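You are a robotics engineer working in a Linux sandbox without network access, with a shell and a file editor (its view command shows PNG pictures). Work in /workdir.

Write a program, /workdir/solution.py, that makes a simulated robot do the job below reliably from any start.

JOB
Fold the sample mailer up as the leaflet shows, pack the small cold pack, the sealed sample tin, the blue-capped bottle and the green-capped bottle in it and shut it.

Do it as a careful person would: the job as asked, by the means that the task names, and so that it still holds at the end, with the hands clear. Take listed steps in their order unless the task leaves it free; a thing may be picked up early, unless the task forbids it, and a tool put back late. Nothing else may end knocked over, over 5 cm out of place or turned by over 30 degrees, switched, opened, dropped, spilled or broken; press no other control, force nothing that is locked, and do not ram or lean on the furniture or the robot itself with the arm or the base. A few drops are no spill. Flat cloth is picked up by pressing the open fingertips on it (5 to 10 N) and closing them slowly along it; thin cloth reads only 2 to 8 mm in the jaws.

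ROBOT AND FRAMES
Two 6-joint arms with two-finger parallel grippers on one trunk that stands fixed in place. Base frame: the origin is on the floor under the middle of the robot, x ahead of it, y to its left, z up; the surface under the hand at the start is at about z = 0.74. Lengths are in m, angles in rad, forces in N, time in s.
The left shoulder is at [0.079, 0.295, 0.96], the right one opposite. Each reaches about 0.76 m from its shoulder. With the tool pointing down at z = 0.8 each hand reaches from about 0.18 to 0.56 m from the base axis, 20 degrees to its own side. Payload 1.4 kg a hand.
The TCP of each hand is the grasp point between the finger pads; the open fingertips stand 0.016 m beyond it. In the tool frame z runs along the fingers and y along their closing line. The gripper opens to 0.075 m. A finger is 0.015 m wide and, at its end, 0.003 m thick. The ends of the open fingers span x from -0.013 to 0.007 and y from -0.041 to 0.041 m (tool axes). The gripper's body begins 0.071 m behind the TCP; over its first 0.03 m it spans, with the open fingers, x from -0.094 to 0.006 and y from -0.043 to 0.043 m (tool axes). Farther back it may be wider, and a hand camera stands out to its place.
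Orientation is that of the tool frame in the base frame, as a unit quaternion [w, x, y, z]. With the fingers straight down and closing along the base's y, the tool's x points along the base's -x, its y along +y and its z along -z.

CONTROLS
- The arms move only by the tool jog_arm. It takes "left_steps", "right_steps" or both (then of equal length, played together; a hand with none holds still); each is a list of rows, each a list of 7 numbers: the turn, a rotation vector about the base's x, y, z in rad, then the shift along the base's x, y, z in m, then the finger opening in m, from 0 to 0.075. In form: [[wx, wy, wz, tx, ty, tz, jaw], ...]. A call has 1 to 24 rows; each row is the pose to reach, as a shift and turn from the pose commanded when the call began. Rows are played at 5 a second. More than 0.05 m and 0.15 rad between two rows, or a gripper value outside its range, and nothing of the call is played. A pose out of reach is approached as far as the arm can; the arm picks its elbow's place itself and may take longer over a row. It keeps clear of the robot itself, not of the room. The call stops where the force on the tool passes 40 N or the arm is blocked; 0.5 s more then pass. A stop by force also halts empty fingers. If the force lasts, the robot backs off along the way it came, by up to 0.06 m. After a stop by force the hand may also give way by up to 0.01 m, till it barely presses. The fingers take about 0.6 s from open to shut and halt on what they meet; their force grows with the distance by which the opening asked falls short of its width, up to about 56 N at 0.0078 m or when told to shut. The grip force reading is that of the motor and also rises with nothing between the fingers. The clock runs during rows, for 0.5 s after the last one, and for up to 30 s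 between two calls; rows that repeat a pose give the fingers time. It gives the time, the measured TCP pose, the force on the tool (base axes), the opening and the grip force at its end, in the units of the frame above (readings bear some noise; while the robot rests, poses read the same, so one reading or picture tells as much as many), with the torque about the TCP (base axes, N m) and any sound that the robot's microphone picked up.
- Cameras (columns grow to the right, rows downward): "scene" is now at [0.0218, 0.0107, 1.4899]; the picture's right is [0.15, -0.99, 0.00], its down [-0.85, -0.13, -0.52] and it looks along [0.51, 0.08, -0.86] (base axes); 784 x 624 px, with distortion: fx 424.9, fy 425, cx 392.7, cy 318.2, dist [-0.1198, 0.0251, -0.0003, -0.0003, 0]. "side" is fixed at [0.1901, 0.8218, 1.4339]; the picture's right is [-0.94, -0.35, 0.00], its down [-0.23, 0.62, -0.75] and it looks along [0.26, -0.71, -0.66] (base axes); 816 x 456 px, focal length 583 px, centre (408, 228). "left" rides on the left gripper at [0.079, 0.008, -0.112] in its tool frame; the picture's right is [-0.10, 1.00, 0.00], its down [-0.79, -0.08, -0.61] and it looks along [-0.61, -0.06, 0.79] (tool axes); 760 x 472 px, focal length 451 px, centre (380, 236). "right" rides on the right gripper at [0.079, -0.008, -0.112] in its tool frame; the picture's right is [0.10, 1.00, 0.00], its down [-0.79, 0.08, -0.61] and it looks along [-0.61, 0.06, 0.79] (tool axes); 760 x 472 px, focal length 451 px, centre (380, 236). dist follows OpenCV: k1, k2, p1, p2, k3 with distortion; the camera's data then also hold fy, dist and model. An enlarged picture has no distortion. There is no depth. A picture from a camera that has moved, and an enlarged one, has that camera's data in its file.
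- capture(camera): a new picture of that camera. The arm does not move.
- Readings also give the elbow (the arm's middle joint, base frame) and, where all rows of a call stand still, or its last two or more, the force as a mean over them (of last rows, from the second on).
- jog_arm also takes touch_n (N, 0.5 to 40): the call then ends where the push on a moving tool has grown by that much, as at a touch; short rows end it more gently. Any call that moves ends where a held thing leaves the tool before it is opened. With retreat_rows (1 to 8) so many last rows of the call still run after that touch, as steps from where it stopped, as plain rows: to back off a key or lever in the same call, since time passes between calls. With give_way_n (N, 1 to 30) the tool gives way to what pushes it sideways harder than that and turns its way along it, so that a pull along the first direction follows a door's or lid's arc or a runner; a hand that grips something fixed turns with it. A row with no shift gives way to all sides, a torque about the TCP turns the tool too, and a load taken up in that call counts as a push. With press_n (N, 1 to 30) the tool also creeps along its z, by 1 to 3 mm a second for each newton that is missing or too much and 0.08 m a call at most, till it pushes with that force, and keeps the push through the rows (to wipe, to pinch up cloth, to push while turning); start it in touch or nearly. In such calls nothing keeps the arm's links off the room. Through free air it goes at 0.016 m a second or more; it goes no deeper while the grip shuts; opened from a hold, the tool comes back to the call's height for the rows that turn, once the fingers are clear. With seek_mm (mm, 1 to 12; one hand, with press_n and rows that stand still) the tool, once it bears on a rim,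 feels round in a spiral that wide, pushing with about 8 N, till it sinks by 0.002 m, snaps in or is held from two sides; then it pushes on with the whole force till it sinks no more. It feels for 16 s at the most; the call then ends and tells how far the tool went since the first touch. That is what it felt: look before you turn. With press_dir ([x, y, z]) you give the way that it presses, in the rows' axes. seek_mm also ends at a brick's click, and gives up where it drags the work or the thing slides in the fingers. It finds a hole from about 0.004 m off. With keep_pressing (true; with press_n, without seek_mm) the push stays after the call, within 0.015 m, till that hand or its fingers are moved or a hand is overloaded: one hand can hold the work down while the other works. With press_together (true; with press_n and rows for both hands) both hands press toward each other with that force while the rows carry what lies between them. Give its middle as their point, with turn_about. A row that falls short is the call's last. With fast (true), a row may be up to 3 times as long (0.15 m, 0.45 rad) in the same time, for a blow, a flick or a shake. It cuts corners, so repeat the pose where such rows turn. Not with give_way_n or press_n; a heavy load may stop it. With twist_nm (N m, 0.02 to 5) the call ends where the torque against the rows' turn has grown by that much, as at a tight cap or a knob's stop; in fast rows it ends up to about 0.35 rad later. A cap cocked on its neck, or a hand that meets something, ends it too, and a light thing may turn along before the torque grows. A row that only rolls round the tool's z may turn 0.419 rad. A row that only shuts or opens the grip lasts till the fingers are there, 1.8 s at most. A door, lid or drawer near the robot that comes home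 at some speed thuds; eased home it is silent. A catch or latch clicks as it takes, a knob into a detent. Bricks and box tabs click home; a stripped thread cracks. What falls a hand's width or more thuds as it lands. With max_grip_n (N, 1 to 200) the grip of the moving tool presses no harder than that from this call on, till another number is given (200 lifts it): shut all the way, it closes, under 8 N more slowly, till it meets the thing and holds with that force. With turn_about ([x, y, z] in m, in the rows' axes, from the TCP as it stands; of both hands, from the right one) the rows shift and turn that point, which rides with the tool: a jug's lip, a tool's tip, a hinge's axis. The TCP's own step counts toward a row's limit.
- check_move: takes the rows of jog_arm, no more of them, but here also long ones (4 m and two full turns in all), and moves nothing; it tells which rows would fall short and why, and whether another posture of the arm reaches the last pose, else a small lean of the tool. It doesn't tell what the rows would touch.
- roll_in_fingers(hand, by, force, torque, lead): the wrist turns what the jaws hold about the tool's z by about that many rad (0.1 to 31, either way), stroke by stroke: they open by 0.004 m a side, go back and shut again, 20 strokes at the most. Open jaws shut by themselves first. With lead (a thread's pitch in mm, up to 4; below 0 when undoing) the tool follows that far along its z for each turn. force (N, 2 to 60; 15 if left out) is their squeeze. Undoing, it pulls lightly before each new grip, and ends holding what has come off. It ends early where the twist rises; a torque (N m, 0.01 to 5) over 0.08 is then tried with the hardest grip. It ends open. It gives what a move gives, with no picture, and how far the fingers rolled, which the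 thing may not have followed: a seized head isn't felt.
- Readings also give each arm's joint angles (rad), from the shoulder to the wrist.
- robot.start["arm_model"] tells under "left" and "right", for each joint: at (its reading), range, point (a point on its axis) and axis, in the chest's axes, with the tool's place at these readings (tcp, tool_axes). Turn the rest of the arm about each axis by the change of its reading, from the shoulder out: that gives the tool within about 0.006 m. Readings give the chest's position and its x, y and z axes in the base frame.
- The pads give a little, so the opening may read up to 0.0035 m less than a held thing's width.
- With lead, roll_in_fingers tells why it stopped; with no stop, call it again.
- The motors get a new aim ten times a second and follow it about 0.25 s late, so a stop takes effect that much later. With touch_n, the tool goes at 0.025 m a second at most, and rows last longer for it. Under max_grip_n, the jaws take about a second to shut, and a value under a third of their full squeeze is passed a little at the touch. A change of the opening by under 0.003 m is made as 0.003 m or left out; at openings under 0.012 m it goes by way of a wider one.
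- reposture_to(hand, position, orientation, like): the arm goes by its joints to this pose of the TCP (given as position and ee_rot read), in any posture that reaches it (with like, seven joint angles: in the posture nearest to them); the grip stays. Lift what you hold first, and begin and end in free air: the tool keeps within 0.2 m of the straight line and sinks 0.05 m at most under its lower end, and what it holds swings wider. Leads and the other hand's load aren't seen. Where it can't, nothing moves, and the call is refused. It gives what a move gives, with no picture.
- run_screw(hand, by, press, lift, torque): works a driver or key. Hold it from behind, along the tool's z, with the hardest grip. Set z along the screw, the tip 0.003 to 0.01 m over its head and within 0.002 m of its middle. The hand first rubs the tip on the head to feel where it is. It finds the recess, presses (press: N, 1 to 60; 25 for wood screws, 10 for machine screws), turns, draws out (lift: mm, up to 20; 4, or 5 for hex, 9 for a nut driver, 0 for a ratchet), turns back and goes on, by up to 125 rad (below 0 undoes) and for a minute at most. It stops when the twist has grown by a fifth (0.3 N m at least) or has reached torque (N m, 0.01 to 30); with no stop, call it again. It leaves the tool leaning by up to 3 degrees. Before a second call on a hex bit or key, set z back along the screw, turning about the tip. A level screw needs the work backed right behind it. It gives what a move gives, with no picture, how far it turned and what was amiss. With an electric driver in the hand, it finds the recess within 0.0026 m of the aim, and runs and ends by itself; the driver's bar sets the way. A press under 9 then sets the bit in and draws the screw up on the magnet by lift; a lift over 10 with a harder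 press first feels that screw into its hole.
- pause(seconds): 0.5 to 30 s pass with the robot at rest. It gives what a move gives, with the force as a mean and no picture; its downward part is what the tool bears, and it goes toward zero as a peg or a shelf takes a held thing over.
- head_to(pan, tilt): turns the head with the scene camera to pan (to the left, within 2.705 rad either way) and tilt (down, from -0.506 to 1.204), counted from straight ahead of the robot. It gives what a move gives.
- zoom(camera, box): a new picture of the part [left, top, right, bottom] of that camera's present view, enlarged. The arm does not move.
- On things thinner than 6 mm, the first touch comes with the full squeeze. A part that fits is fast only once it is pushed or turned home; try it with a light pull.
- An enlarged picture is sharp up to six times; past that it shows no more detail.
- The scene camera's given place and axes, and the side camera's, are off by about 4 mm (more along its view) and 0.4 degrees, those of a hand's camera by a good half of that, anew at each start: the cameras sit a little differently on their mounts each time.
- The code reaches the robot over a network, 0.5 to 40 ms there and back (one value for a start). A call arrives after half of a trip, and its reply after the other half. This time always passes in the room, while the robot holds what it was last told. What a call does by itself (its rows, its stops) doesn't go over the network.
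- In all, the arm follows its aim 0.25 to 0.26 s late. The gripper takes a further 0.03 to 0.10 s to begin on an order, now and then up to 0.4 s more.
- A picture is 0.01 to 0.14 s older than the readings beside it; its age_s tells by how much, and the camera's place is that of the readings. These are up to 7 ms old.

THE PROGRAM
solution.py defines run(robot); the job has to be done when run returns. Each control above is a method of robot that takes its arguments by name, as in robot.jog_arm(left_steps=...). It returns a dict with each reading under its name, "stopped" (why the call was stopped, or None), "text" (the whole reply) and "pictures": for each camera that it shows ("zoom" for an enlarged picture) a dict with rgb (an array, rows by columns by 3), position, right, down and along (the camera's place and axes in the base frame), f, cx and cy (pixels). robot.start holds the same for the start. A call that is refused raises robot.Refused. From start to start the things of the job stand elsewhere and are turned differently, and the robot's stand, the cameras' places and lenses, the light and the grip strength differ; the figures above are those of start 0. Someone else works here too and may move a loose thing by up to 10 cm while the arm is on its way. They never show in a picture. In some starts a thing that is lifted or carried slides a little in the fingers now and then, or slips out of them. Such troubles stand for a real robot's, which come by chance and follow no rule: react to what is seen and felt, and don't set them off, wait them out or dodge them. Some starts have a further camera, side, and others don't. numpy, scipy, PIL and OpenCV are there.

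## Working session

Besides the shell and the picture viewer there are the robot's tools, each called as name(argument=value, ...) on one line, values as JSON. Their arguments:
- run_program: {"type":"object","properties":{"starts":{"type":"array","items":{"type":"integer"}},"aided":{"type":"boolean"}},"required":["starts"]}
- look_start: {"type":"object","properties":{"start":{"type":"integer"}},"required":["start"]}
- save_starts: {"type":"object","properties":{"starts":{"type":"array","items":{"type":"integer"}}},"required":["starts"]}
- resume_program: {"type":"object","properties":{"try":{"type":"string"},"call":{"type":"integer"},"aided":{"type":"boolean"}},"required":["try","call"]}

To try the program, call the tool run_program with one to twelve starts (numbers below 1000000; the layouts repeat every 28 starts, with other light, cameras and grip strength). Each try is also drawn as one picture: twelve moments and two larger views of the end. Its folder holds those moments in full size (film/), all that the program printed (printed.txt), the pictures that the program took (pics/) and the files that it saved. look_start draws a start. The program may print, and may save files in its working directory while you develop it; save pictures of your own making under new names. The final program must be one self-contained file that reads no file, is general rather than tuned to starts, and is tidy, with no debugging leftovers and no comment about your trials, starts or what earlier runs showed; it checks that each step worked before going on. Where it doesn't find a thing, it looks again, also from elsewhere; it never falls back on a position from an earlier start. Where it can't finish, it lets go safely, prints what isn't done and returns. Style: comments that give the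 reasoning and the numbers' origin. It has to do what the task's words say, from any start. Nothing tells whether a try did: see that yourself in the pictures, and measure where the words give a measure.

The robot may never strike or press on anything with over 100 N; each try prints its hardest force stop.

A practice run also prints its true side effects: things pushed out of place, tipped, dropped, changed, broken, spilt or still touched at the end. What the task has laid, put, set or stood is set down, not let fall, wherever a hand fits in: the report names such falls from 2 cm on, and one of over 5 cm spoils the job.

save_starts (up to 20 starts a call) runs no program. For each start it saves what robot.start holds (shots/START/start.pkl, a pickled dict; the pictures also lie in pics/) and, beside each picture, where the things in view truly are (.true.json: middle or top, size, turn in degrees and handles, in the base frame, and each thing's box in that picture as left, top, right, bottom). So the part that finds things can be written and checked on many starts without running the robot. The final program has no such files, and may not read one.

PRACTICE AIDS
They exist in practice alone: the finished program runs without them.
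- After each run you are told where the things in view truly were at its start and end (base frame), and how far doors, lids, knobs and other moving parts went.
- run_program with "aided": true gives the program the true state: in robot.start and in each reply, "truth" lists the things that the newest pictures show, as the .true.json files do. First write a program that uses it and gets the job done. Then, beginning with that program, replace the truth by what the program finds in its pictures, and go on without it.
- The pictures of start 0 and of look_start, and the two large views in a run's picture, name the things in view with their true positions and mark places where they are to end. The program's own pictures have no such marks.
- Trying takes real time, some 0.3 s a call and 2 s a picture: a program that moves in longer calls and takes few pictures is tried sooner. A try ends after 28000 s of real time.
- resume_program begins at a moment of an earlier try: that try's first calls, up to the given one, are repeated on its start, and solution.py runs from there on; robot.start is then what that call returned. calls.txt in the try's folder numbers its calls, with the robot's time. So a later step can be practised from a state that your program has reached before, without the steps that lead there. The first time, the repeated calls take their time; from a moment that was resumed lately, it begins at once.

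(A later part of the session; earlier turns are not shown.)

run_program(starts=[28,30,31,32,33,34,36,37,38,39,40,41], aided=true)

```text
start 28: the program ran to its end; ended at 4 s after 3 calls; force stops 0; side effects: none; picture: runs/071_start28/film.png
truly, at the start (base frame, m): sample mailer middle [0.434, 0.024, 0.741], turned -102.0 degrees; small cold pack middle [0.553, -0.292, 0.749], turned -42.0 degrees; sample mailer inside top [0.438, 0.023, 0.743], turned -102.0 degrees; sealed sample tin middle [0.346, -0.294, 0.751], turned 144.0 degrees; blue-capped bottle middle [0.389, 0.423, 0.753], turned -12.0 degrees; green-capped bottle middle [0.626, 0.329, 0.753], turned -111.0 degrees; sample mailer right front ear middle [0.324, -0.079, 0.741], turned to -0.0 degrees (shut 90.0, open 0.0); sample mailer right outer wall middle [0.405, -0.109, 0.741], turned to -0.0 degrees (shut 90.0, open 0.0); sample mailer right wall top middle [0.397, -0.144, 0.741], turned to 0.0 degrees (shut 90.0, open 0.0); sample mailer right inner wall middle [0.39, -0.179, 0.741], turned to 0.0 degrees (shut 90.0, open 0.0); sample mailer front wall middle [0.35, 0.042, 0.741], turned to 0.0 degrees (shut 90.0, open 0.0); sample mailer right back ear middle [0.49, -0.115, 0.741], turned to 0.0 degrees (shut 90.0, open 0.0); sample mailer back wall middle [0.518, 0.005, 0.741], turned to -0.0 degrees (shut 90.0, open 0.0); sample mailer left front ear middle [0.377, 0.163, 0.741], turned to -0.0 degrees (shut 90.0, open 0.0); sample mailer right lid wing middle [0.577, -0.126, 0.741], turned to 0.0 degrees (shut 90.0, open 0.0); sample mailer left outer wall middle [0.463, 0.157, 0.741], turned to -0.0 degrees (shut 90.0, open 0.0)
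truly, at the end (base frame, m): sample mailer middle [0.434, 0.024, 0.741], turned -102.0 degrees; small cold pack middle [0.553, -0.292, 0.749], turned -42.0 degrees; sample mailer inside top [0.438, 0.023, 0.743], turned -102.0 degrees; sealed sample tin middle [0.346, -0.294, 0.751], turned 144.0 degrees; blue-capped bottle middle [0.389, 0.423, 0.753], turned -12.0 degrees; green-capped bottle middle [0.626, 0.329, 0.753], turned -111.0 degrees; sample mailer right inner wall middle [0.39, -0.179, 0.741], turned to 0.0 degrees (shut 90.0, open 0.0); sample mailer left inner wall middle [0.478, 0.226, 0.741], turned to 0.0 degrees (shut 90.0, open 0.0); sample mailer left front ear middle [0.377, 0.163, 0.741], turned to -0.0 degrees (shut 90.0, open 0.0); sample mailer left wall top middle [0.47, 0.192, 0.741], turned to 0.0 degrees (shut 90.0, open 0.0); sample mailer right wall top middle [0.397, -0.144, 0.741], turned to 0.0 degrees (shut 90.0, open 0.0); sample mailer left outer wall middle [0.463, 0.157, 0.741], turned to -0.0 degrees (shut 90.0, open 0.0); sample mailer right outer wall middle [0.405, -0.109, 0.741], turned to -0.0 degrees (shut 90.0, open 0.0)
truly, parts that move: sample mailer right front ear turns from 90 (shut) to 0 (open) degrees: -0 at the start, -0 to -0 on the way, -0 at the end; sample mailer right outer wall turns from 90 (shut) to 0 (open) degrees: -0 at the start, -0 to -0 on the way, -0 at the end; sample mailer right wall top turns from 90 (shut) to 0 (open) degrees: 0 at the start, 0 to 0 on the way, 0 at the end; sample mailer right inner wall turns from 90 (shut) to 0 (open) degrees: 0 at the start, 0 to 0 on the way, 0 at the end; sample mailer front wall turns from 90 (shut) to 0 (open) degrees: 0 at the start, 0 to 0 on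 the way, 0 at the end; sample mailer right back ear turns from 90 (shut) to 0 (open) degrees: 0 at the start, 0 to 0 on the way, 0 at the end; sample mailer back wall turns from 90 (shut) to 0 (open) degrees: -0 at the start, -0 to -0 on the way, -0 at the end; sample mailer left front ear turns from 90 (shut) to 0 (open) degrees: -0 at the start, -0 to -0 on the way, -0 at the end
1822, in run
    stages()
    ~~~~~~^^
  File "solution.py", line 1807, in stages
    print('==',n); S[n](); save_state(job,n)
                   ~~~~^^
  File "solution.py", line 840, in survey
    self.head = View(rig.call('capture', camera='scene')['pictures']['scene'])
                     ~~~~~~~~^^^^^^^^^^^^^^^^^^^^^^^^^^^
  File "solution.py", line 258, in call
    a.read(reply)
    ~~~~~~^^^^^^^
  File "solution.py", line 136, in read
    self.q = np.array(reply[self.name + '_joint angles'])[JOINTS]
                      ~~~~~^^^^^^^^^^^^^^^^^^^^^^^^^^^^^
KeyError: 'left_joint angles'

start 30: the program ran to its end; ended at 3 s after 3 calls; force stops 0; side effects: none; picture: runs/071_start30/film.png
truly, at the start (base frame, m): sample mailer middle [0.458, -0.065, 0.741], turned -96.0 degrees; small cold pack middle [0.618, -0.412, 0.749], turned 100.0 degrees; sample mailer inside top [0.462, -0.065, 0.743], turned -96.0 degrees; sealed sample tin middle [0.406, -0.503, 0.751], turned 153.0 degrees; blue-capped bottle middle [0.686, 0.111, 0.753], turned -26.0 degrees; green-capped bottle middle [0.55, 0.234, 0.753], turned 36.0 degrees; sample mailer right front ear middle [0.36, -0.179, 0.741], turned to -0.0 degrees (shut 90.0, open 0.0); sample mailer right inner wall middle [0.436, -0.271, 0.741], turned to 0.0 degrees (shut 90.0, open 0.0); sample mailer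 right wall top middle [0.44, -0.236, 0.741], turned to 0.0 degrees (shut 90.0, open 0.0); sample mailer right outer wall middle [0.444, -0.2, 0.741], turned to -0.0 degrees (shut 90.0, open 0.0); sample mailer front wall middle [0.372, -0.056, 0.741], turned to 0.0 degrees (shut 90.0, open 0.0); sample mailer right back ear middle [0.53, -0.197, 0.741], turned to 0.0 degrees (shut 90.0, open 0.0); sample mailer back wall middle [0.544, -0.074, 0.741], turned to -0.0 degrees (shut 90.0, open 0.0); sample mailer left inner wall middle [0.48, 0.141, 0.741], turned to 0.0 degrees (shut 90.0, open 0.0); sample mailer right lid wing middle [0.616, -0.198, 0.741], turned to 0.0 degrees (shut 90.0, open 0.0); sample mailer left front ear middle [0.386, 0.067, 0.741], turned to -0.0 degrees (shut 90.0, open 0.0)
truly, at the end (base frame, m): sample mailer middle [0.458, -0.065, 0.741], turned -96.0 degrees; small cold pack middle [0.618, -0.412, 0.749], turned 100.0 degrees; sample mailer inside top [0.462, -0.065, 0.743], turned -96.0 degrees; sealed sample tin middle [0.406, -0.503, 0.751], turned 153.0 degrees; blue-capped bottle middle [0.686, 0.111, 0.753], turned -26.0 degrees; green-capped bottle middle [0.55, 0.234, 0.753], turned 36.0 degrees; sample mailer right inner wall middle [0.436, -0.271, 0.741], turned to 0.0 degrees (shut 90.0, open 0.0); sample mailer right wall top middle [0.44, -0.236, 0.741], turned to 0.0 degrees (shut 90.0, open 0.0); sample mailer right front ear middle [0.36, -0.179, 0.741], turned to -0.0 degrees (shut 90.0, open 0.0); sample mailer right outer wall middle [0.444, -0.2, 0.741], turned to -0.0 degrees (shut 90.0, open 0.0); sample mailer right back ear middle [0.53, -0.197, 0.741], turned to 0.0 degrees (shut 90.0, open 0.0); sample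 mailer left inner wall middle [0.48, 0.141, 0.741], turned to 0.0 degrees (shut 90.0, open 0.0)
truly, parts that move: sample mailer right front ear turns from 90 (shut) to 0 (open) degrees: -0 at the start, -0 to -0 on the way, -0 at the end; sample mailer right inner wall turns from 90 (shut) to 0 (open) degrees: 0 at the start, 0 to 0 on the way, 0 at the end; sample mailer right wall top turns from 90 (shut) to 0 (open) degrees: 0 at the start, 0 to 0 on the way, 0 at the end; sample mailer right outer wall turns from 90 (shut) to 0 (open) degrees: -0 at the start, -0 to -0 on the way, -0 at the end; sample mailer front wall turns from 90 (shut) to 0 (open) degrees: 0 at the start, 0 to 0 on the way, 0 at the end; sample mailer right back ear turns from 90 (shut) to 0 (open) degrees: 0 at the start, 0 to 0 on the way, 0 at the end; sample mailer back wall turns from 90 (shut) to 0 (open) degrees: -0 at the start, -0 to -0 on the way, -0 at the end; sample mailer left inner wall turns from 90 (shut) to 0 (open) degrees: 0 at the start, 0 to 0 on the way, 0 at the end
1822, in run
    stages()
    ~~~~~~^^
  File "solution.py", line 1807, in stages
    print('==',n); S[n](); save_state(job,n)
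                   ~~~~^^
  File "solution.py", line 840, in survey
    self.head = View(rig.call('capture', camera='scene')['pictures']['scene'])
                     ~~~~~~~~^^^^^^^^^^^^^^^^^^^^^^^^^^^
  File "solution.py", line 258, in call
    a.read(reply)
    ~~~~~~^^^^^^^
  File "solution.py", line 136, in read
    self.q = np.array(reply[self.name + '_joint angles'])[JOINTS]
                      ~~~~~^^^^^^^^^^^^^^^^^^^^^^^^^^^^^
KeyError: 'left_joint angles'

start 31: the program ran to its end; ended at 3 s after 3 calls; force stops 0; side effects: none; picture: runs/071_start31/film.png
truly, at the start (base frame, m): sample mailer middle [0.414, 0.078, 0.741], turned -87.0 degrees; small cold pack middle [0.52, -0.295, 0.749], turned -70.0 degrees; sample mailer inside top [0.418, 0.078, 0.743], turned -87.0 degrees; sealed sample tin middle [0.582, -0.113, 0.751], turned 90.0 degrees; blue-capped bottle middle [0.514, 0.33, 0.753], turned -19.0 degrees; green-capped bottle middle [0.554, 0.468, 0.753], turned -53.0 degrees; sample mailer left front ear middle [0.324, 0.198, 0.741], turned to -0.0 degrees (shut 90.0, open 0.0); sample mailer left wall top middle [0.407, 0.25, 0.741], turned to 0.0 degrees (shut 90.0, open 0.0); sample mailer left outer wall middle [0.408, 0.214, 0.741], turned to -0.0 degrees (shut 90.0, open 0.0); sample mailer left inner wall middle [0.405, 0.285, 0.741], turned to 0.0 degrees (shut 90.0, open 0.0); sample mailer front wall middle [0.328, 0.074, 0.741], turned to 0.0 degrees (shut 90.0, open 0.0); sample mailer left back ear middle [0.494, 0.205, 0.741], turned to 0.0 degrees (shut 90.0, open 0.0); sample mailer back wall middle [0.501, 0.082, 0.741], turned to -0.0 degrees (shut 90.0, open 0.0); sample mailer left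 lid wing middle [0.58, 0.201, 0.741], turned to 0.0 degrees (shut 90.0, open 0.0); sample mailer right front ear middle [0.334, -0.05, 0.741], turned to -0.0 degrees (shut 90.0, open 0.0); sample mailer lid middle [0.585, 0.085, 0.741], turned to -0.0 degrees (shut 90.0, open 0.0)
truly, at the end (base frame, m): sample mailer middle [0.414, 0.078, 0.741], turned -87.0 degrees; small cold pack middle [0.52, -0.295, 0.749], turned -70.0 degrees; sample mailer inside top [0.418, 0.078, 0.743], turned -87.0 degrees; sealed sample tin middle [0.582, -0.113, 0.751], turned 90.0 degrees; blue-capped bottle middle [0.514, 0.33, 0.753], turned -19.0 degrees; green-capped bottle middle [0.554, 0.468, 0.753], turned -53.0 degrees; sample mailer left inner wall middle [0.405, 0.285, 0.741], turned to 0.0 degrees (shut 90.0, open 0.0); sample mailer left wall top middle [0.407, 0.25, 0.741], turned to 0.0 degrees (shut 90.0, open 0.0); sample mailer left front ear middle [0.324, 0.198, 0.741], turned to -0.0 degrees (shut 90.0, open 0.0); sample mailer left outer wall middle [0.408, 0.214, 0.741], turned to -0.0 degrees (shut 90.0, open 0.0); sample mailer left back ear middle [0.494, 0.205, 0.741], turned to 0.0 degrees (shut 90.0, open 0.0); sample mailer right inner wall middle [0.423, -0.129, 0.741], turned to 0.0 degrees (shut 90.0, open 0.0)
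truly, parts that move: sample mailer left front ear turns from 90 (shut) to 0 (open) degrees: -0 at the start, -0 to -0 on the way, -0 at the end; sample mailer left wall top turns from 90 (shut) to 0 (open) degrees: 0 at the start, 0 to 0 on the way, 0 at the end; sample mailer left outer wall turns from 90 (shut) to 0 (open) degrees: -0 at the start, -0 to -0 on the way, -0 at the end; sample mailer left inner wall turns from 90 (shut) to 0 (open) degrees: 0 at the start, 0 to 0 on the way, 0 at the end; sample mailer front wall turns from 90 (shut) to 0 (open) degrees: 0 at the start, 0 to 0 on the way, 0 at the end; sample mailer left back ear turns from 90 (shut) to 0 (open) degrees: 0 at the start, 0 to 0 on the way, 0 at the end; sample mailer back wall turns from 90 (shut) to 0 (open) degrees: -0 at the start, -0 to -0 on the way, -0 at the end; sample mailer left lid wing turns from 90 (shut) to 0 (open) degrees: 0 at the start, 0 to 0 on the way, 0 at the end
1822, in run
    stages()
    ~~~~~~^^
  File "solution.py", line 1807, in stages
    print('==',n); S[n](); save_state(job,n)
                   ~~~~^^
  File "solution.py", line 840, in survey
    self.head = View(rig.call('capture', camera='scene')['pictures']['scene'])
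                     ~~~~~~~~^^^^^^^^^^^^^^^^^^^^^^^^^^^
  File "solution.py", line 258, in call
    a.read(reply)
    ~~~~~~^^^^^^^
  File "solution.py", line 136, in read
    self.q = np.array(reply[self.name + '_joint angles'])[JOINTS]
                      ~~~~~^^^^^^^^^^^^^^^^^^^^^^^^^^^^^
KeyError: 'left_joint angles'

start 32: the program ran to its end; ended at 4 s after 3 calls; force stops 0; side effects: none; picture: runs/071_start32/film.png
truly, at the start (base frame, m): sample mailer middle [0.411, 0.038, 0.741], turned -105.0 degrees; small cold pack middle [0.328, -0.245, 0.749], turned 120.0 degrees; sample mailer inside top [0.415, 0.037, 0.743], turned -105.0 degrees; sealed sample tin middle [0.479, -0.227, 0.751], turned -23.0 degrees; blue-capped bottle middle [0.46, 0.405, 0.753], turned -158.0 degrees; green-capped bottle middle [0.351, 0.288, 0.753], turned -63.0 degrees; sample mailer right front ear middle [0.297, -0.059, 0.741], turned to -0.0 degrees (shut 90.0, open 0.0); sample mailer right outer wall middle [0.376, -0.093, 0.741], turned to -0.0 degrees (shut 90.0, open 0.0); sample mailer right wall top middle [0.366, -0.128, 0.741], turned to 0.0 degrees (shut 90.0, open 0.0); sample mailer right inner wall middle [0.357, -0.162, 0.741], turned to 0.0 degrees (shut 90.0, open 0.0); sample mailer front wall middle [0.328, 0.061, 0.741], turned to 0.0 degrees (shut 90.0, open 0.0); sample mailer right back ear middle [0.461, -0.103, 0.741], turned to 0.0 degrees (shut 90.0, open 0.0); sample mailer left front ear middle [0.362, 0.18, 0.741], turned to -0.0 degrees (shut 90.0, open 0.0); sample mailer back wall middle [0.495, 0.016, 0.741], turned to -0.0 degrees (shut 90.0, open 0.0); sample mailer right lid wing middle [0.547,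 -0.118, 0.741], turned to 0.0 degrees (shut 90.0, open 0.0); sample mailer left outer wall middle [0.447, 0.17, 0.741], turned to -0.0 degrees (shut 90.0, open 0.0)
truly, at the end (base frame, m): sample mailer middle [0.411, 0.038, 0.741], turned -105.0 degrees; small cold pack middle [0.328, -0.245, 0.749], turned 120.0 degrees; sample mailer inside top [0.415, 0.037, 0.743], turned -105.0 degrees; sealed sample tin middle [0.479, -0.227, 0.751], turned -23.0 degrees; blue-capped bottle middle [0.46, 0.405, 0.753], turned -158.0 degrees; green-capped bottle middle [0.351, 0.288, 0.753], turned -63.0 degrees; sample mailer left inner wall middle [0.466, 0.238, 0.741], turned to 0.0 degrees (shut 90.0, open 0.0); sample mailer left front ear middle [0.362, 0.18, 0.741], turned to -0.0 degrees (shut 90.0, open 0.0); sample mailer left wall top middle [0.456, 0.204, 0.741], turned to 0.0 degrees (shut 90.0, open 0.0); sample mailer right inner wall middle [0.357, -0.162, 0.741], turned to 0.0 degrees (shut 90.0, open 0.0); sample mailer left outer wall middle [0.447, 0.17, 0.741], turned to -0.0 degrees (shut 90.0, open 0.0); sample mailer right wall top middle [0.366, -0.128, 0.741], turned to 0.0 degrees (shut 90.0, open 0.0)
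truly, parts that move: sample mailer right front ear turns from 90 (shut) to 0 (open) degrees: -0 at the start, -0 to -0 on the way, -0 at the end; sample mailer right outer wall turns from 90 (shut) to 0 (open) degrees: -0 at the start, -0 to -0 on the way, -0 at the end; sample mailer right wall top turns from 90 (shut) to 0 (open) degrees: 0 at the start, 0 to 0 on the way, 0 at the end; sample mailer right inner wall turns from 90 (shut) to 0 (open) degrees: 0 at the start, 0 to 0 on the way, 0 at the end; sample mailer front wall turns from 90 (shut) to 0 (open) degrees: 0 at the start, 0 to 0 on the way, 0 at the end; sample mailer right back ear turns from 90 (shut) to 0 (open) degrees: 0 at the start, 0 to 0 on the way, 0 at the end; sample mailer left front ear turns from 90 (shut) to 0 (open) degrees: -0 at the start, -0 to -0 on the way, -0 at the end; sample mailer back wall turns from 90 (shut) to 0 (open) degrees: -0 at the start, -0 to -0 on the way, -0 at the end
1822, in run
    stages()
    ~~~~~~^^
  File "solution.py", line 1807, in stages
    print('==',n); S[n](); save_state(job,n)
                   ~~~~^^
  File "solution.py", line 840, in survey
    self.head = View(rig.call('capture', camera='scene')['pictures']['scene'])
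                     ~~~~~~~~^^^^^^^^^^^^^^^^^^^^^^^^^^^
  File "solution.py", line 258, in call
    a.read(reply)
    ~~~~~~^^^^^^^
  File "solution.py", line 136, in read
    self.q = np.array(reply[self.name + '_joint angles'])[JOINTS]
                      ~~~~~^^^^^^^^^^^^^^^^^^^^^^^^^^^^^
KeyError: 'left_joint angles'

start 33: the program ran to its end; ended at 4 s after 3 calls; force stops 0; side effects: none; picture: runs/071_start33/film.png
truly, at the start (base frame, m): sample mailer middle [0.471, -0.084, 0.741], turned -91.0 degrees; small cold pack middle [0.427, -0.475, 0.749], turned 127.0 degrees; sample mailer inside top [0.475, -0.084, 0.743], turned -91.0 degrees; sealed sample tin middle [0.484, -0.379, 0.751], turned 7.0 degrees; blue-capped bottle middle [0.413, 0.295, 0.753], turned -6.0 degrees; green-capped bottle middle [0.597, 0.267, 0.753], turned -142.0 degrees; sample mailer right front ear middle [0.383, -0.205, 0.741], turned to -0.0 degrees (shut 90.0, open 0.0); sample mailer left front ear middle [0.389, 0.042, 0.741], turned to -0.0 degrees (shut 90.0, open 0.0); sample mailer right outer wall middle [0.468, -0.219, 0.741], turned to -0.0 degrees (shut 90.0, open 0.0); sample mailer front wall middle [0.385, -0.081, 0.741], turned to 0.0 degrees (shut 90.0, open 0.0); sample mailer right wall top middle [0.467, -0.255, 0.741], turned to 0.0 degrees (shut 90.0, open 0.0); sample mailer left wall top middle [0.475, 0.088, 0.741], turned to 0.0 degrees (shut 90.0, open 0.0); sample mailer left inner wall middle [0.476, 0.124, 0.741], turned to 0.0 degrees (shut 90.0, open 0.0); sample mailer left outer wall middle [0.474, 0.052, 0.741], turned to -0.0 degrees (shut 90.0, open 0.0); sample mailer right inner wall middle [0.466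, -0.291, 0.741], turned to 0.0 degrees (shut 90.0, open 0.0); sample mailer right back ear middle [0.553, -0.209, 0.741], turned to 0.0 degrees (shut 90.0, open 0.0)
truly, at the end (base frame, m): sample mailer middle [0.471, -0.084, 0.741], turned -91.0 degrees; small cold pack middle [0.427, -0.475, 0.749], turned 127.0 degrees; sample mailer inside top [0.475, -0.084, 0.743], turned -91.0 degrees; sealed sample tin middle [0.484, -0.379, 0.751], turned 7.0 degrees; blue-capped bottle middle [0.413, 0.295, 0.753], turned -6.0 degrees; green-capped bottle middle [0.597, 0.267, 0.753], turned -142.0 degrees; sample mailer right inner wall middle [0.466, -0.291, 0.741], turned to 0.0 degrees (shut 90.0, open 0.0); sample mailer right wall top middle [0.467, -0.255, 0.741], turned to 0.0 degrees (shut 90.0, open 0.0); sample mailer right front ear middle [0.383, -0.205, 0.741], turned to -0.0 degrees (shut 90.0, open 0.0); sample mailer right outer wall middle [0.468, -0.219, 0.741], turned to -0.0 degrees (shut 90.0, open 0.0); sample mailer right back ear middle [0.553, -0.209, 0.741], turned to 0.0 degrees (shut 90.0, open 0.0)
truly, parts that move: sample mailer right front ear turns from 90 (shut) to 0 (open) degrees: -0 at the start, -0 to -0 on the way, -0 at the end; sample mailer left front ear turns from 90 (shut) to 0 (open) degrees: -0 at the start, -0 to -0 on the way, -0 at the end; sample mailer right outer wall turns from 90 (shut) to 0 (open) degrees: -0 at the start, -0 to -0 on the way, -0 at the end; sample mailer front wall turns from 90 (shut) to 0 (open) degrees: 0 at the start, 0 to 0 on the way, 0 at the end; sample mailer right wall top turns from 90 (shut) to 0 (open) degrees: 0 at the start, 0 to 0 on the way, 0 at the end; sample mailer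 left wall top turns from 90 (shut) to 0 (open) degrees: 0 at the start, 0 to 0 on the way, 0 at the end; sample mailer left inner wall turns from 90 (shut) to 0 (open) degrees: 0 at the start, 0 to 0 on the way, 0 at the end; sample mailer left outer wall turns from 90 (shut) to 0 (open) degrees: -0 at the start, -0 to -0 on the way, -0 at the end
1822, in run
    stages()
    ~~~~~~^^
  File "solution.py", line 1807, in stages
    print('==',n); S[n](); save_state(job,n)
                   ~~~~^^
  File "solution.py", line 840, in survey
    self.head = View(rig.call('capture', camera='scene')['pictures']['scene'])
                     ~~~~~~~~^^^^^^^^^^^^^^^^^^^^^^^^^^^
  File "solution.py", line 258, in call
    a.read(reply)
    ~~~~~~^^^^^^^
  File "solution.py", line 136, in read
    self.q = np.array(reply[self.name + '_joint angles'])[JOINTS]
                      ~~~~~^^^^^^^^^^^^^^^^^^^^^^^^^^^^^
KeyError: 'left_joint angles'

start 34: the program ran to its end; ended at 4 s after 3 calls; force stops 0; side effects: none; picture: runs/071_start34/film.png
truly, at the start (base frame, m): sample mailer middle [0.485, -0.007, 0.741], turned 90.0 degrees; small cold pack middle [0.334, -0.455, 0.749], turned 20.0 degrees; sample mailer inside top [0.481, -0.007, 0.743], turned 90.0 degrees; sealed sample tin middle [0.367, -0.276, 0.751], turned 4.0 degrees; blue-capped bottle middle [0.342, 0.286, 0.753], turned 143.0 degrees; green-capped bottle middle [0.276, 0.156, 0.753], turned -105.0 degrees; sample mailer right lid wing middle [0.313, 0.108, 0.741], turned to 0.0 degrees (shut 90.0, open 0.0); sample mailer left back ear middle [0.401, -0.131, 0.741], turned to 0.0 degrees (shut 90.0, open 0.0); sample mailer left lid wing middle [0.315, -0.124,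 0.741], turned to 0.0 degrees (shut 90.0, open 0.0); sample mailer right back ear middle [0.399, 0.117, 0.741], turned to 0.0 degrees (shut 90.0, open 0.0); sample mailer lid middle [0.314, -0.008, 0.741], turned to -0.0 degrees (shut 90.0, open 0.0); sample mailer left wall top middle [0.487, -0.178, 0.741], turned to 0.0 degrees (shut 90.0, open 0.0); sample mailer left outer wall middle [0.486, -0.143, 0.741], turned to -0.0 degrees (shut 90.0, open 0.0); sample mailer left inner wall middle [0.487, -0.214, 0.741], turned to 0.0 degrees (shut 90.0, open 0.0); sample mailer back wall middle [0.399, -0.007, 0.741], turned to -0.0 degrees (shut 90.0, open 0.0); sample mailer tuck flap middle [0.233, -0.009, 0.741], turned to -0.0 degrees (shut 90.0, open 0.0)
truly, at the end (base frame, m): sample mailer middle [0.485, -0.007, 0.741], turned 90.0 degrees; small cold pack middle [0.334, -0.455, 0.749], turned 20.0 degrees; sample mailer inside top [0.481, -0.007, 0.743], turned 90.0 degrees; sealed sample tin middle [0.367, -0.276, 0.751], turned 4.0 degrees; blue-capped bottle middle [0.342, 0.286, 0.753], turned 143.0 degrees; green-capped bottle middle [0.276, 0.156, 0.753], turned -105.0 degrees; sample mailer left inner wall middle [0.487, -0.214, 0.741], turned to 0.0 degrees (shut 90.0, open 0.0); sample mailer left wall top middle [0.487, -0.178, 0.741], turned to 0.0 degrees (shut 90.0, open 0.0); sample mailer right inner wall middle [0.484, 0.201, 0.741], turned to 0.0 degrees (shut 90.0, open 0.0); sample mailer left lid wing middle [0.315, -0.124, 0.741], turned to 0.0 degrees (shut 90.0, open 0.0); sample mailer left back ear middle [0.401, -0.131, 0.741], turned to 0.0 degrees (shut 90.0, open 0.0); sample mailer left outer wall middle [0.486, -0.143, 0.741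], turned to -0.0 degrees (shut 90.0, open 0.0); sample mailer right wall top middle [0.484, 0.165, 0.741], turned to 0.0 degrees (shut 90.0, open 0.0); sample mailer right lid wing middle [0.313, 0.108, 0.741], turned to 0.0 degrees (shut 90.0, open 0.0)
truly, parts that move: sample mailer right lid wing turns from 90 (shut) to 0 (open) degrees: 0 at the start, 0 to 0 on the way, 0 at the end; sample mailer left back ear turns from 90 (shut) to 0 (open) degrees: 0 at the start, 0 to 0 on the way, 0 at the end; sample mailer left lid wing turns from 90 (shut) to 0 (open) degrees: 0 at the start, 0 to 0 on the way, 0 at the end; sample mailer right back ear turns from 90 (shut) to 0 (open) degrees: 0 at the start, 0 to 0 on the way, 0 at the end; sample mailer lid turns from 90 (shut) to 0 (open) degrees: -0 at the start, -0 to -0 on the way, -0 at the end; sample mailer left wall top turns from 90 (shut) to 0 (open) degrees: 0 at the start, 0 to 0 on the way, 0 at the end; sample mailer left outer wall turns from 90 (shut) to 0 (open) degrees: -0 at the start, -0 to -0 on the way, -0 at the end; sample mailer left inner wall turns from 90 (shut) to 0 (open) degrees: 0 at the start, 0 to 0 on the way, 0 at the end
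1822, in run
    stages()
    ~~~~~~^^
  File "solution.py", line 1807, in stages
    print('==',n); S[n](); save_state(job,n)
                   ~~~~^^
  File "solution.py", line 840, in survey
    self.head = View(rig.call('capture', camera='scene')['pictures']['scene'])
                     ~~~~~~~~^^^^^^^^^^^^^^^^^^^^^^^^^^^
  File "solution.py", line 258, in call
    a.read(reply)
    ~~~~~~^^^^^^^
  File "solution.py", line 136, in read
    self.q = np.array(reply[self.name + '_joint angles'])[JOINTS]
                      ~~~~~^^^^^^^^^^^^^^^^^^^^^^^^^^^^^
KeyError: 'left_joint angles'

start 36: the program ran to its end; ended at 3 s after 3 calls; force stops 0; side effects: none; picture: runs/071_start36/film.png
truly, at the start (base frame, m): sample mailer middle [0.461, 0.104, 0.741], turned -92.0 degrees; small cold pack middle [0.652, -0.218, 0.749], turned 175.0 degrees; sample mailer inside top [0.465, 0.103, 0.743], turned -92.0 degrees; sealed sample tin middle [0.456, -0.261, 0.751], turned 123.0 degrees; blue-capped bottle middle [0.618, 0.433, 0.753], turned 19.0 degrees; green-capped bottle middle [0.472, 0.456, 0.753], turned -164.0 degrees; sample mailer left front ear middle [0.379, 0.23, 0.741], turned to -0.0 degrees (shut 90.0, open 0.0); sample mailer front wall middle [0.375, 0.106, 0.741], turned to -0.0 degrees (shut 90.0, open 0.0); sample mailer left outer wall middle [0.465, 0.239, 0.741], turned to -0.0 degrees (shut 90.0, open 0.0); sample mailer left wall top middle [0.466, 0.275, 0.741], turned to 0.0 degrees (shut 90.0, open 0.0); sample mailer left inner wall middle [0.467, 0.311, 0.741], turned to 0.0 degrees (shut 90.0, open 0.0); sample mailer left back ear middle [0.549, 0.225, 0.741], turned to 0.0 degrees (shut 90.0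, open 0.0); sample mailer right front ear middle [0.372, -0.018, 0.741], turned to -0.0 degrees (shut 90.0, open 0.0); sample mailer back wall middle [0.547, 0.101, 0.741], turned to -0.0 degrees (shut 90.0, open 0.0); sample mailer right outer wall middle [0.457, -0.032, 0.741], turned to -0.0 degrees (shut 90.0, open 0.0); sample mailer left lid wing middle [0.635, 0.215, 0.741], turned to 0.0 degrees (shut 90.0, open 0.0)
truly, at the end (base frame, m): sample mailer middle [0.461, 0.104, 0.741], turned -92.0 degrees; small cold pack middle [0.652, -0.218, 0.749], turned 175.0 degrees; sample mailer inside top [0.465, 0.103, 0.743], turned -92.0 degrees; sealed sample tin middle [0.456, -0.261, 0.751], turned 123.0 degrees; blue-capped bottle middle [0.618, 0.433, 0.753], turned 19.0 degrees; green-capped bottle middle [0.472, 0.456, 0.753], turned -164.0 degrees; sample mailer left inner wall middle [0.467, 0.311, 0.741], turned to 0.0 degrees (shut 90.0, open 0.0); sample mailer left wall top middle [0.466, 0.275, 0.741], turned to 0.0 degrees (shut 90.0, open 0.0); sample mailer left front ear middle [0.379, 0.23, 0.741], turned to -0.0 degrees (shut 90.0, open 0.0); sample mailer left outer wall middle [0.465, 0.239, 0.741], turned to -0.0 degrees (shut 90.0, open 0.0); sample mailer left back ear middle [0.549, 0.225, 0.741], turned to 0.0 degrees (shut 90.0, open 0.0); sample mailer front wall middle [0.375, 0.106, 0.741], turned to -0.0 degrees (shut 90.0, open 0.0)
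truly, parts that move: sample mailer left front ear turns from 90 (shut) to 0 (open) degrees: -0 at the start, -0 to -0 on the way, -0 at the end; sample mailer front wall turns from 90 (shut) to 0 (open) degrees: -0 at the start, -0 to -0 on the way, -0 at the end; sample mailer left outer wall turns from 90 (shut) to 0 (open) degrees: -0 at the start, -0 to -0 on the way, -0 at the end; sample mailer left wall top turns from 90 (shut) to 0 (open) degrees: 0 at the start, 0 to 0 on the way, 0 at the end; sample mailer left inner wall turns from 90 (shut) to 0 (open) degrees: 0 at the start, 0 to 0 on the way, 0 at the end; sample mailer left back ear turns from 90 (shut) to 0 (open) degrees: 0 at the start, 0 to 0 on the way, 0 at the end; sample mailer right front ear turns from 90 (shut) to 0 (open) degrees: -0 at the start, -0 to -0 on the way, -0 at the end; sample mailer back wall turns from 90 (shut) to 0 (open) degrees: -0 at the start, -0 to -0 on the way, -0 at the end
1822, in run
    stages()
    ~~~~~~^^
  File "solution.py", line 1807, in stages
    print('==',n); S[n](); save_state(job,n)
                   ~~~~^^
  File "solution.py", line 840, in survey
    self.head = View(rig.call('capture', camera='scene')['pictures']['scene'])
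                     ~~~~~~~~^^^^^^^^^^^^^^^^^^^^^^^^^^^
  File "solution.py", line 258, in call
    a.read(reply)
    ~~~~~~^^^^^^^
  File "solution.py", line 136, in read
    self.q = np.array(reply[self.name + '_joint angles'])[JOINTS]
                      ~~~~~^^^^^^^^^^^^^^^^^^^^^^^^^^^^^
KeyError: 'left_joint angles'

start 37: the program ran to its end; ended at 4 s after 3 calls; force stops 0; side effects: none; picture: runs/071_start37/film.png
truly, at the start (base frame, m): sample mailer middle [0.362, 0.05, 0.741], turned -59.0 degrees; small cold pack middle [0.354, -0.321, 0.749], turned 74.0 degrees; sample mailer inside top [0.366, 0.053, 0.743], turned -59.0 degrees; sealed sample tin middle [0.588, -0.134, 0.751], turned -29.0 degrees; blue-capped bottle middle [0.67, 0.309, 0.753], turned 173.0 degrees; green-capped bottle middle [0.424, 0.39, 0.753], turned 119.0 degrees; sample mailer left back ear middle [0.371, 0.2, 0.741], turned to 0.0 degrees (shut 90.0, open 0.0); sample mailer right front ear middle [0.354, -0.1, 0.741], turned to -0.0 degrees (shut 90.0, open 0.0); sample mailer left outer wall middle [0.292, 0.167, 0.741], turned to -0.0 degrees (shut 90.0, open 0.0); sample mailer left wall top middle [0.273, 0.197, 0.741], turned to -0.0 degrees (shut 90.0, open 0.0); sample mailer front wall middle [0.289, 0.006, 0.741], turned to 0.0 degrees (shut 90.0, open 0.0); sample mailer left inner wall middle [0.255, 0.227, 0.741], turned to 0.0 degrees (shut 90.0, open 0.0); sample mailer right outer wall middle [0.433, -0.066, 0.741], turned to -0.0 degrees (shut 90.0, open 0.0); sample mailer left lid wing middle [0.449, 0.239, 0.741], turned to 0.0 degrees (shut 90.0, open 0.0); sample mailer right wall top middle [0.452, -0.096, 0.741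], turned to 0.0 degrees (shut 90.0, open 0.0); sample mailer back wall middle [0.436, 0.096, 0.741], turned to -0.0 degrees (shut 90.0, open 0.0)
truly, at the end (base frame, m): sample mailer middle [0.362, 0.05, 0.741], turned -59.0 degrees; small cold pack middle [0.354, -0.321, 0.749], turned 74.0 degrees; sample mailer inside top [0.366, 0.053, 0.743], turned -59.0 degrees; sealed sample tin middle [0.588, -0.134, 0.751], turned -29.0 degrees; blue-capped bottle middle [0.67, 0.309, 0.753], turned 173.0 degrees; green-capped bottle middle [0.424, 0.39, 0.753], turned 119.0 degrees; sample mailer left inner wall middle [0.255, 0.227, 0.741], turned to 0.0 degrees (shut 90.0, open 0.0); sample mailer left lid wing middle [0.449, 0.239, 0.741], turned to 0.0 degrees (shut 90.0, open 0.0); sample mailer left wall top middle [0.273, 0.197, 0.741], turned to -0.0 degrees (shut 90.0, open 0.0); sample mailer left back ear middle [0.371, 0.2, 0.741], turned to 0.0 degrees (shut 90.0, open 0.0); sample mailer left outer wall middle [0.292, 0.167, 0.741], turned to -0.0 degrees (shut 90.0, open 0.0); sample mailer left front ear middle [0.225, 0.112, 0.741], turned to -0.0 degrees (shut 90.0, open 0.0)
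truly, parts that move: sample mailer left back ear turns from 90 (shut) to 0 (open) degrees: 0 at the start, 0 to 0 on the way, 0 at the end; sample mailer right front ear turns from 90 (shut) to 0 (open) degrees: -0 at the start, -0 to -0 on the way, -0 at the end; sample mailer left outer wall turns from 90 (shut) to 0 (open) degrees: -0 at the start, -0 to -0 on the way, -0 at the end; sample mailer left wall top turns from 90 (shut) to 0 (open) degrees: -0 at the start, -0 to -0 on the way, -0 at the end; sample mailer front wall turns from 90 (shut) to 0 (open) degrees: 0 at the start, 0 to 0 on the way, 0 at the end; sample mailer left inner wall turns from 90 (shut) to 0 (open) degrees: 0 at the start, 0 to 0 on the way, 0 at the end; sample mailer right outer wall turns from 90 (shut) to 0 (open) degrees: -0 at the start, -0 to -0 on the way, -0 at the end; sample mailer left lid wing turns from 90 (shut) to 0 (open) degrees: 0 at the start, 0 to 0 on the way, 0 at the end
1822, in run
    stages()
    ~~~~~~^^
  File "solution.py", line 1807, in stages
    print('==',n); S[n](); save_state(job,n)
                   ~~~~^^
  File "solution.py", line 840, in survey
    self.head = View(rig.call('capture', camera='scene')['pictures']['scene'])
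                     ~~~~~~~~^^^^^^^^^^^^^^^^^^^^^^^^^^^
  File "solution.py", line 258, in call
    a.read(reply)
    ~~~~~~^^^^^^^
  File "solution.py", line 136, in read
    self.q = np.array(reply[self.name + '_joint angles'])[JOINTS]
                      ~~~~~^^^^^^^^^^^^^^^^^^^^^^^^^^^^^
KeyError: 'left_joint angles'

start 38: the program ran to its end; ended at 4 s after 3 calls; force stops 0; side effects: none; picture: runs/071_start38/film.png
truly, at the start (base frame, m): sample mailer middle [0.429, 0.033, 0.741], turned -83.0 degrees; small cold pack middle [0.628, -0.208, 0.749], turned -179.0 degrees; sample mailer inside top [0.433, 0.034, 0.743], turned -83.0 degrees; sealed sample tin middle [0.464, -0.255, 0.751], turned -92.0 degrees; blue-capped bottle middle [0.585, 0.413, 0.753], turned 64.0 degrees; green-capped bottle middle [0.483, 0.338, 0.753], turned 110.0 degrees; sample mailer right front ear middle [0.359, -0.099, 0.741], turned to -0.0 degrees (shut 90.0, open 0.0); sample mailer right outer wall middle [0.445, -0.102, 0.741], turned to -0.0 degrees (shut 90.0, open 0.0); sample mailer front wall middle [0.343, 0.023, 0.741], turned to 0.0 degrees (shut 90.0, open 0.0); sample mailer right wall top middle [0.449, -0.137, 0.741], turned to 0.0 degrees (shut 90.0, open 0.0); sample mailer right inner wall middle [0.453, -0.172, 0.741], turned to 0.0 degrees (shut 90.0, open 0.0); sample mailer right back ear middle [0.528, -0.08, 0.741], turned to 0.0 degrees (shut 90.0, open 0.0); sample mailer back wall middle [0.515, 0.043, 0.741], turned to -0.0 degrees (shut 90.0, open 0.0); sample mailer left front ear middle [0.33, 0.147, 0.741], turned to -0.0 degrees (shut 90.0, open 0.0); sample mailer left outer wall middle [0.413, 0.168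, 0.741], turned to -0.0 degrees (shut 90.0, open 0.0); sample mailer right lid wing middle [0.613, -0.062, 0.741], turned to 0.0 degrees (shut 90.0, open 0.0)
truly, at the end (base frame, m): sample mailer middle [0.429, 0.033, 0.741], turned -83.0 degrees; small cold pack middle [0.628, -0.208, 0.749], turned -179.0 degrees; sample mailer inside top [0.433, 0.034, 0.743], turned -83.0 degrees; sealed sample tin middle [0.464, -0.255, 0.751], turned -92.0 degrees; blue-capped bottle middle [0.585, 0.413, 0.753], turned 64.0 degrees; green-capped bottle middle [0.483, 0.338, 0.753], turned 110.0 degrees; sample mailer left inner wall middle [0.405, 0.239, 0.741], turned to 0.0 degrees (shut 90.0, open 0.0); sample mailer left wall top middle [0.409, 0.204, 0.741], turned to 0.0 degrees (shut 90.0, open 0.0); sample mailer left outer wall middle [0.413, 0.168, 0.741], turned to -0.0 degrees (shut 90.0, open 0.0); sample mailer left front ear middle [0.33, 0.147, 0.741], turned to -0.0 degrees (shut 90.0, open 0.0); sample mailer right inner wall middle [0.453, -0.172, 0.741], turned to 0.0 degrees (shut 90.0, open 0.0); sample mailer left back ear middle [0.499, 0.166, 0.741], turned to 0.0 degrees (shut 90.0, open 0.0); sample mailer right wall top middle [0.449, -0.137, 0.741], turned to 0.0 degrees (shut 90.0, open 0.0); sample mailer right front ear middle [0.359, -0.099, 0.741], turned to -0.0 degrees (shut 90.0, open 0.0)
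truly, parts that move: sample mailer right front ear turns from 90 (shut) to 0 (open) degrees: -0 at the start, -0 to -0 on the way, -0 at the end; sample mailer right outer wall turns from 90 (shut) to 0 (open) degrees: -0 at the start, -0 to -0 on the way, -0 at the end; sample mailer front wall turns from 90 (shut) to 0 (open) degrees: 0 at the start, 0 to 0 on the way, 0 at the end; sample mailer right wall top turns from 90 (shut) to 0 (open) degrees: 0 at the start, 0 to 0 on the way, 0 at the end; sample mailer right inner wall turns from 90 (shut) to 0 (open) degrees: 0 at the start, 0 to 0 on the way, 0 at the end; sample mailer right back ear turns from 90 (shut) to 0 (open) degrees: 0 at the start, 0 to 0 on the way, 0 at the end; sample mailer back wall turns from 90 (shut) to 0 (open) degrees: -0 at the start, -0 to -0 on the way, -0 at the end; sample mailer left front ear turns from 90 (shut) to 0 (open) degrees: -0 at the start, -0 to -0 on the way, -0 at the end
1822, in run
    stages()
    ~~~~~~^^
  File "solution.py", line 1807, in stages
    print('==',n); S[n](); save_state(job,n)
                   ~~~~^^
  File "solution.py", line 840, in survey
    self.head = View(rig.call('capture', camera='scene')['pictures']['scene'])
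                     ~~~~~~~~^^^^^^^^^^^^^^^^^^^^^^^^^^^
  File "solution.py", line 258, in call
    a.read(reply)
    ~~~~~~^^^^^^^
  File "solution.py", line 136, in read
    self.q = np.array(reply[self.name + '_joint angles'])[JOINTS]
                      ~~~~~^^^^^^^^^^^^^^^^^^^^^^^^^^^^^
KeyError: 'left_joint angles'

start 39: the program ran to its end; ended at 3 s after 3 calls; force stops 0; side effects: none; picture: runs/071_start39/film.png
truly, at the start (base frame, m): sample mailer middle [0.413, 0.02, 0.741], turned -86.0 degrees; small cold pack middle [0.508, -0.324, 0.749], turned -169.0 degrees; sample mailer inside top [0.417, 0.02, 0.743], turned -86.0 degrees; sealed sample tin middle [0.644, -0.199, 0.751], turned -126.0 degrees; blue-capped bottle middle [0.457, 0.387, 0.753], turned 2.0 degrees; green-capped bottle middle [0.583, 0.276, 0.753], turned 90.0 degrees; sample mailer left front ear middle [0.32, 0.138, 0.741], turned to -0.0 degrees (shut 90.0, open 0.0); sample mailer left outer wall middle [0.405, 0.155, 0.741], turned to -0.0 degrees (shut 90.0, open 0.0); sample mailer left wall top middle [0.402, 0.191, 0.741], turned to 0.0 degrees (shut 90.0, open 0.0); sample mailer left inner wall middle [0.4, 0.226, 0.741], turned to 0.0 degrees (shut 90.0, open 0.0); sample mailer left back ear middle [0.49, 0.149, 0.741], turned to 0.0 degrees (shut 90.0, open 0.0); sample mailer front wall middle [0.327, 0.014, 0.741], turned to 0.0 degrees (shut 90.0, open 0.0); sample mailer back wall middle [0.5, 0.025, 0.741], turned to -0.0 degrees (shut 90.0, open 0.0); sample mailer left lid wing middle [0.577, 0.146, 0.741], turned to 0.0 degrees (shut 90.0, open 0.0); sample mailer lid middle [0.584, 0.03, 0.741], turned to -0.0 degrees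 (shut 90.0, open 0.0); sample mailer right front ear middle [0.336, -0.109, 0.741], turned to -0.0 degrees (shut 90.0, open 0.0)
truly, at the end (base frame, m): sample mailer middle [0.413, 0.02, 0.741], turned -86.0 degrees; small cold pack middle [0.508, -0.324, 0.749], turned -169.0 degrees; sample mailer inside top [0.417, 0.02, 0.743], turned -86.0 degrees; sealed sample tin middle [0.644, -0.199, 0.751], turned -126.0 degrees; blue-capped bottle middle [0.457, 0.387, 0.753], turned 2.0 degrees; green-capped bottle middle [0.583, 0.276, 0.753], turned 90.0 degrees; sample mailer left inner wall middle [0.4, 0.226, 0.741], turned to 0.0 degrees (shut 90.0, open 0.0); sample mailer left wall top middle [0.402, 0.191, 0.741], turned to 0.0 degrees (shut 90.0, open 0.0); sample mailer right inner wall middle [0.426, -0.187, 0.741], turned to 0.0 degrees (shut 90.0, open 0.0); sample mailer left outer wall middle [0.405, 0.155, 0.741], turned to -0.0 degrees (shut 90.0, open 0.0); sample mailer left front ear middle [0.32, 0.138, 0.741], turned to -0.0 degrees (shut 90.0, open 0.0); sample mailer right wall top middle [0.424, -0.152, 0.741], turned to 0.0 degrees (shut 90.0, open 0.0); sample mailer right front ear middle [0.336, -0.109, 0.741], turned to -0.0 degrees (shut 90.0, open 0.0); sample mailer right outer wall middle [0.421, -0.116, 0.741], turned to -0.0 degrees (shut 90.0, open 0.0)
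truly, parts that move: sample mailer left front ear turns from 90 (shut) to 0 (open) degrees: -0 at the start, -0 to -0 on the way, -0 at the end; sample mailer left outer wall turns from 90 (shut) to 0 (open) degrees: -0 at the start, -0 to -0 on the way, -0 at the end; sample mailer left wall top turns from 90 (shut) to 0 (open) degrees: 0 at the start, 0 to 0 on the way, 0 at the end; sample mailer left inner wall turns from 90 (shut) to 0 (open) degrees: 0 at the start, 0 to 0 on the way, 0 at the end; sample mailer left back ear turns from 90 (shut) to 0 (open) degrees: 0 at the start, 0 to 0 on the way, 0 at the end; sample mailer front wall turns from 90 (shut) to 0 (open) degrees: 0 at the start, 0 to 0 on the way, 0 at the end; sample mailer back wall turns from 90 (shut) to 0 (open) degrees: -0 at the start, -0 to -0 on the way, -0 at the end; sample mailer left lid wing turns from 90 (shut) to 0 (open) degrees: 0 at the start, 0 to 0 on the way, 0 at the end
1822, in run
    stages()
    ~~~~~~^^
  File "solution.py", line 1807, in stages
    print('==',n); S[n](); save_state(job,n)
                   ~~~~^^
  File "solution.py", line 840, in survey
    self.head = View(rig.call('capture', camera='scene')['pictures']['scene'])
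                     ~~~~~~~~^^^^^^^^^^^^^^^^^^^^^^^^^^^
  File "solution.py", line 258, in call
    a.read(reply)
    ~~~~~~^^^^^^^
  File "solution.py", line 136, in read
    self.q = np.array(reply[self.name + '_joint angles'])[JOINTS]
                      ~~~~~^^^^^^^^^^^^^^^^^^^^^^^^^^^^^
KeyError: 'left_joint angles'

start 40: the program ran to its end; ended at 3 s after 3 calls; force stops 0; side effects: none; picture: runs/071_start40/film.png
truly, at the start (base frame, m): sample mailer middle [0.338, 0.014, 0.742], turned -93.0 degrees; small cold pack middle [0.366, -0.478, 0.749], turned 7.0 degrees; sample mailer inside top [0.342, 0.014, 0.743], turned -93.0 degrees; sealed sample tin middle [0.403, -0.196, 0.751], turned -104.0 degrees; blue-capped bottle middle [0.513, 0.269, 0.753], turned -22.0 degrees; green-capped bottle middle [0.329, 0.329, 0.753], turned -68.0 degrees; sample mailer left wall top middle [0.345, 0.186, 0.742], turned to 0.0 degrees (shut 90.0, open 0.0); sample mailer left inner wall middle [0.347, 0.221, 0.742], turned to 0.0 degrees (shut 90.0, open 0.0); sample mailer right wall top middle [0.33, -0.158, 0.742], turned to -0.0 degrees (shut 90.0, open 0.0); sample mailer left outer wall middle [0.344, 0.15, 0.742], turned to -0.0 degrees (shut 90.0, open 0.0); sample mailer right inner wall middle [0.328, -0.193, 0.742], turned to 0.0 degrees (shut 90.0, open 0.0); sample mailer right outer wall middle [0.332, -0.122, 0.742], turned to 0.0 degrees (shut 90.0, open 0.0); sample mailer right back ear middle [0.417, -0.114, 0.741], turned to 0.0 degrees (shut 90.0, open 0.0); sample mailer left back ear middle [0.428, 0.134, 0.741], turned to 0.0 degrees (shut 90.0, open 0.0); sample mailer left front ear middle [0.258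, 0.141, 0.742], turned to 0.0 degrees (shut 90.0, open 0.0); sample mailer right front ear middle [0.247, -0.106, 0.742], turned to 0.0 degrees (shut 90.0, open 0.0)
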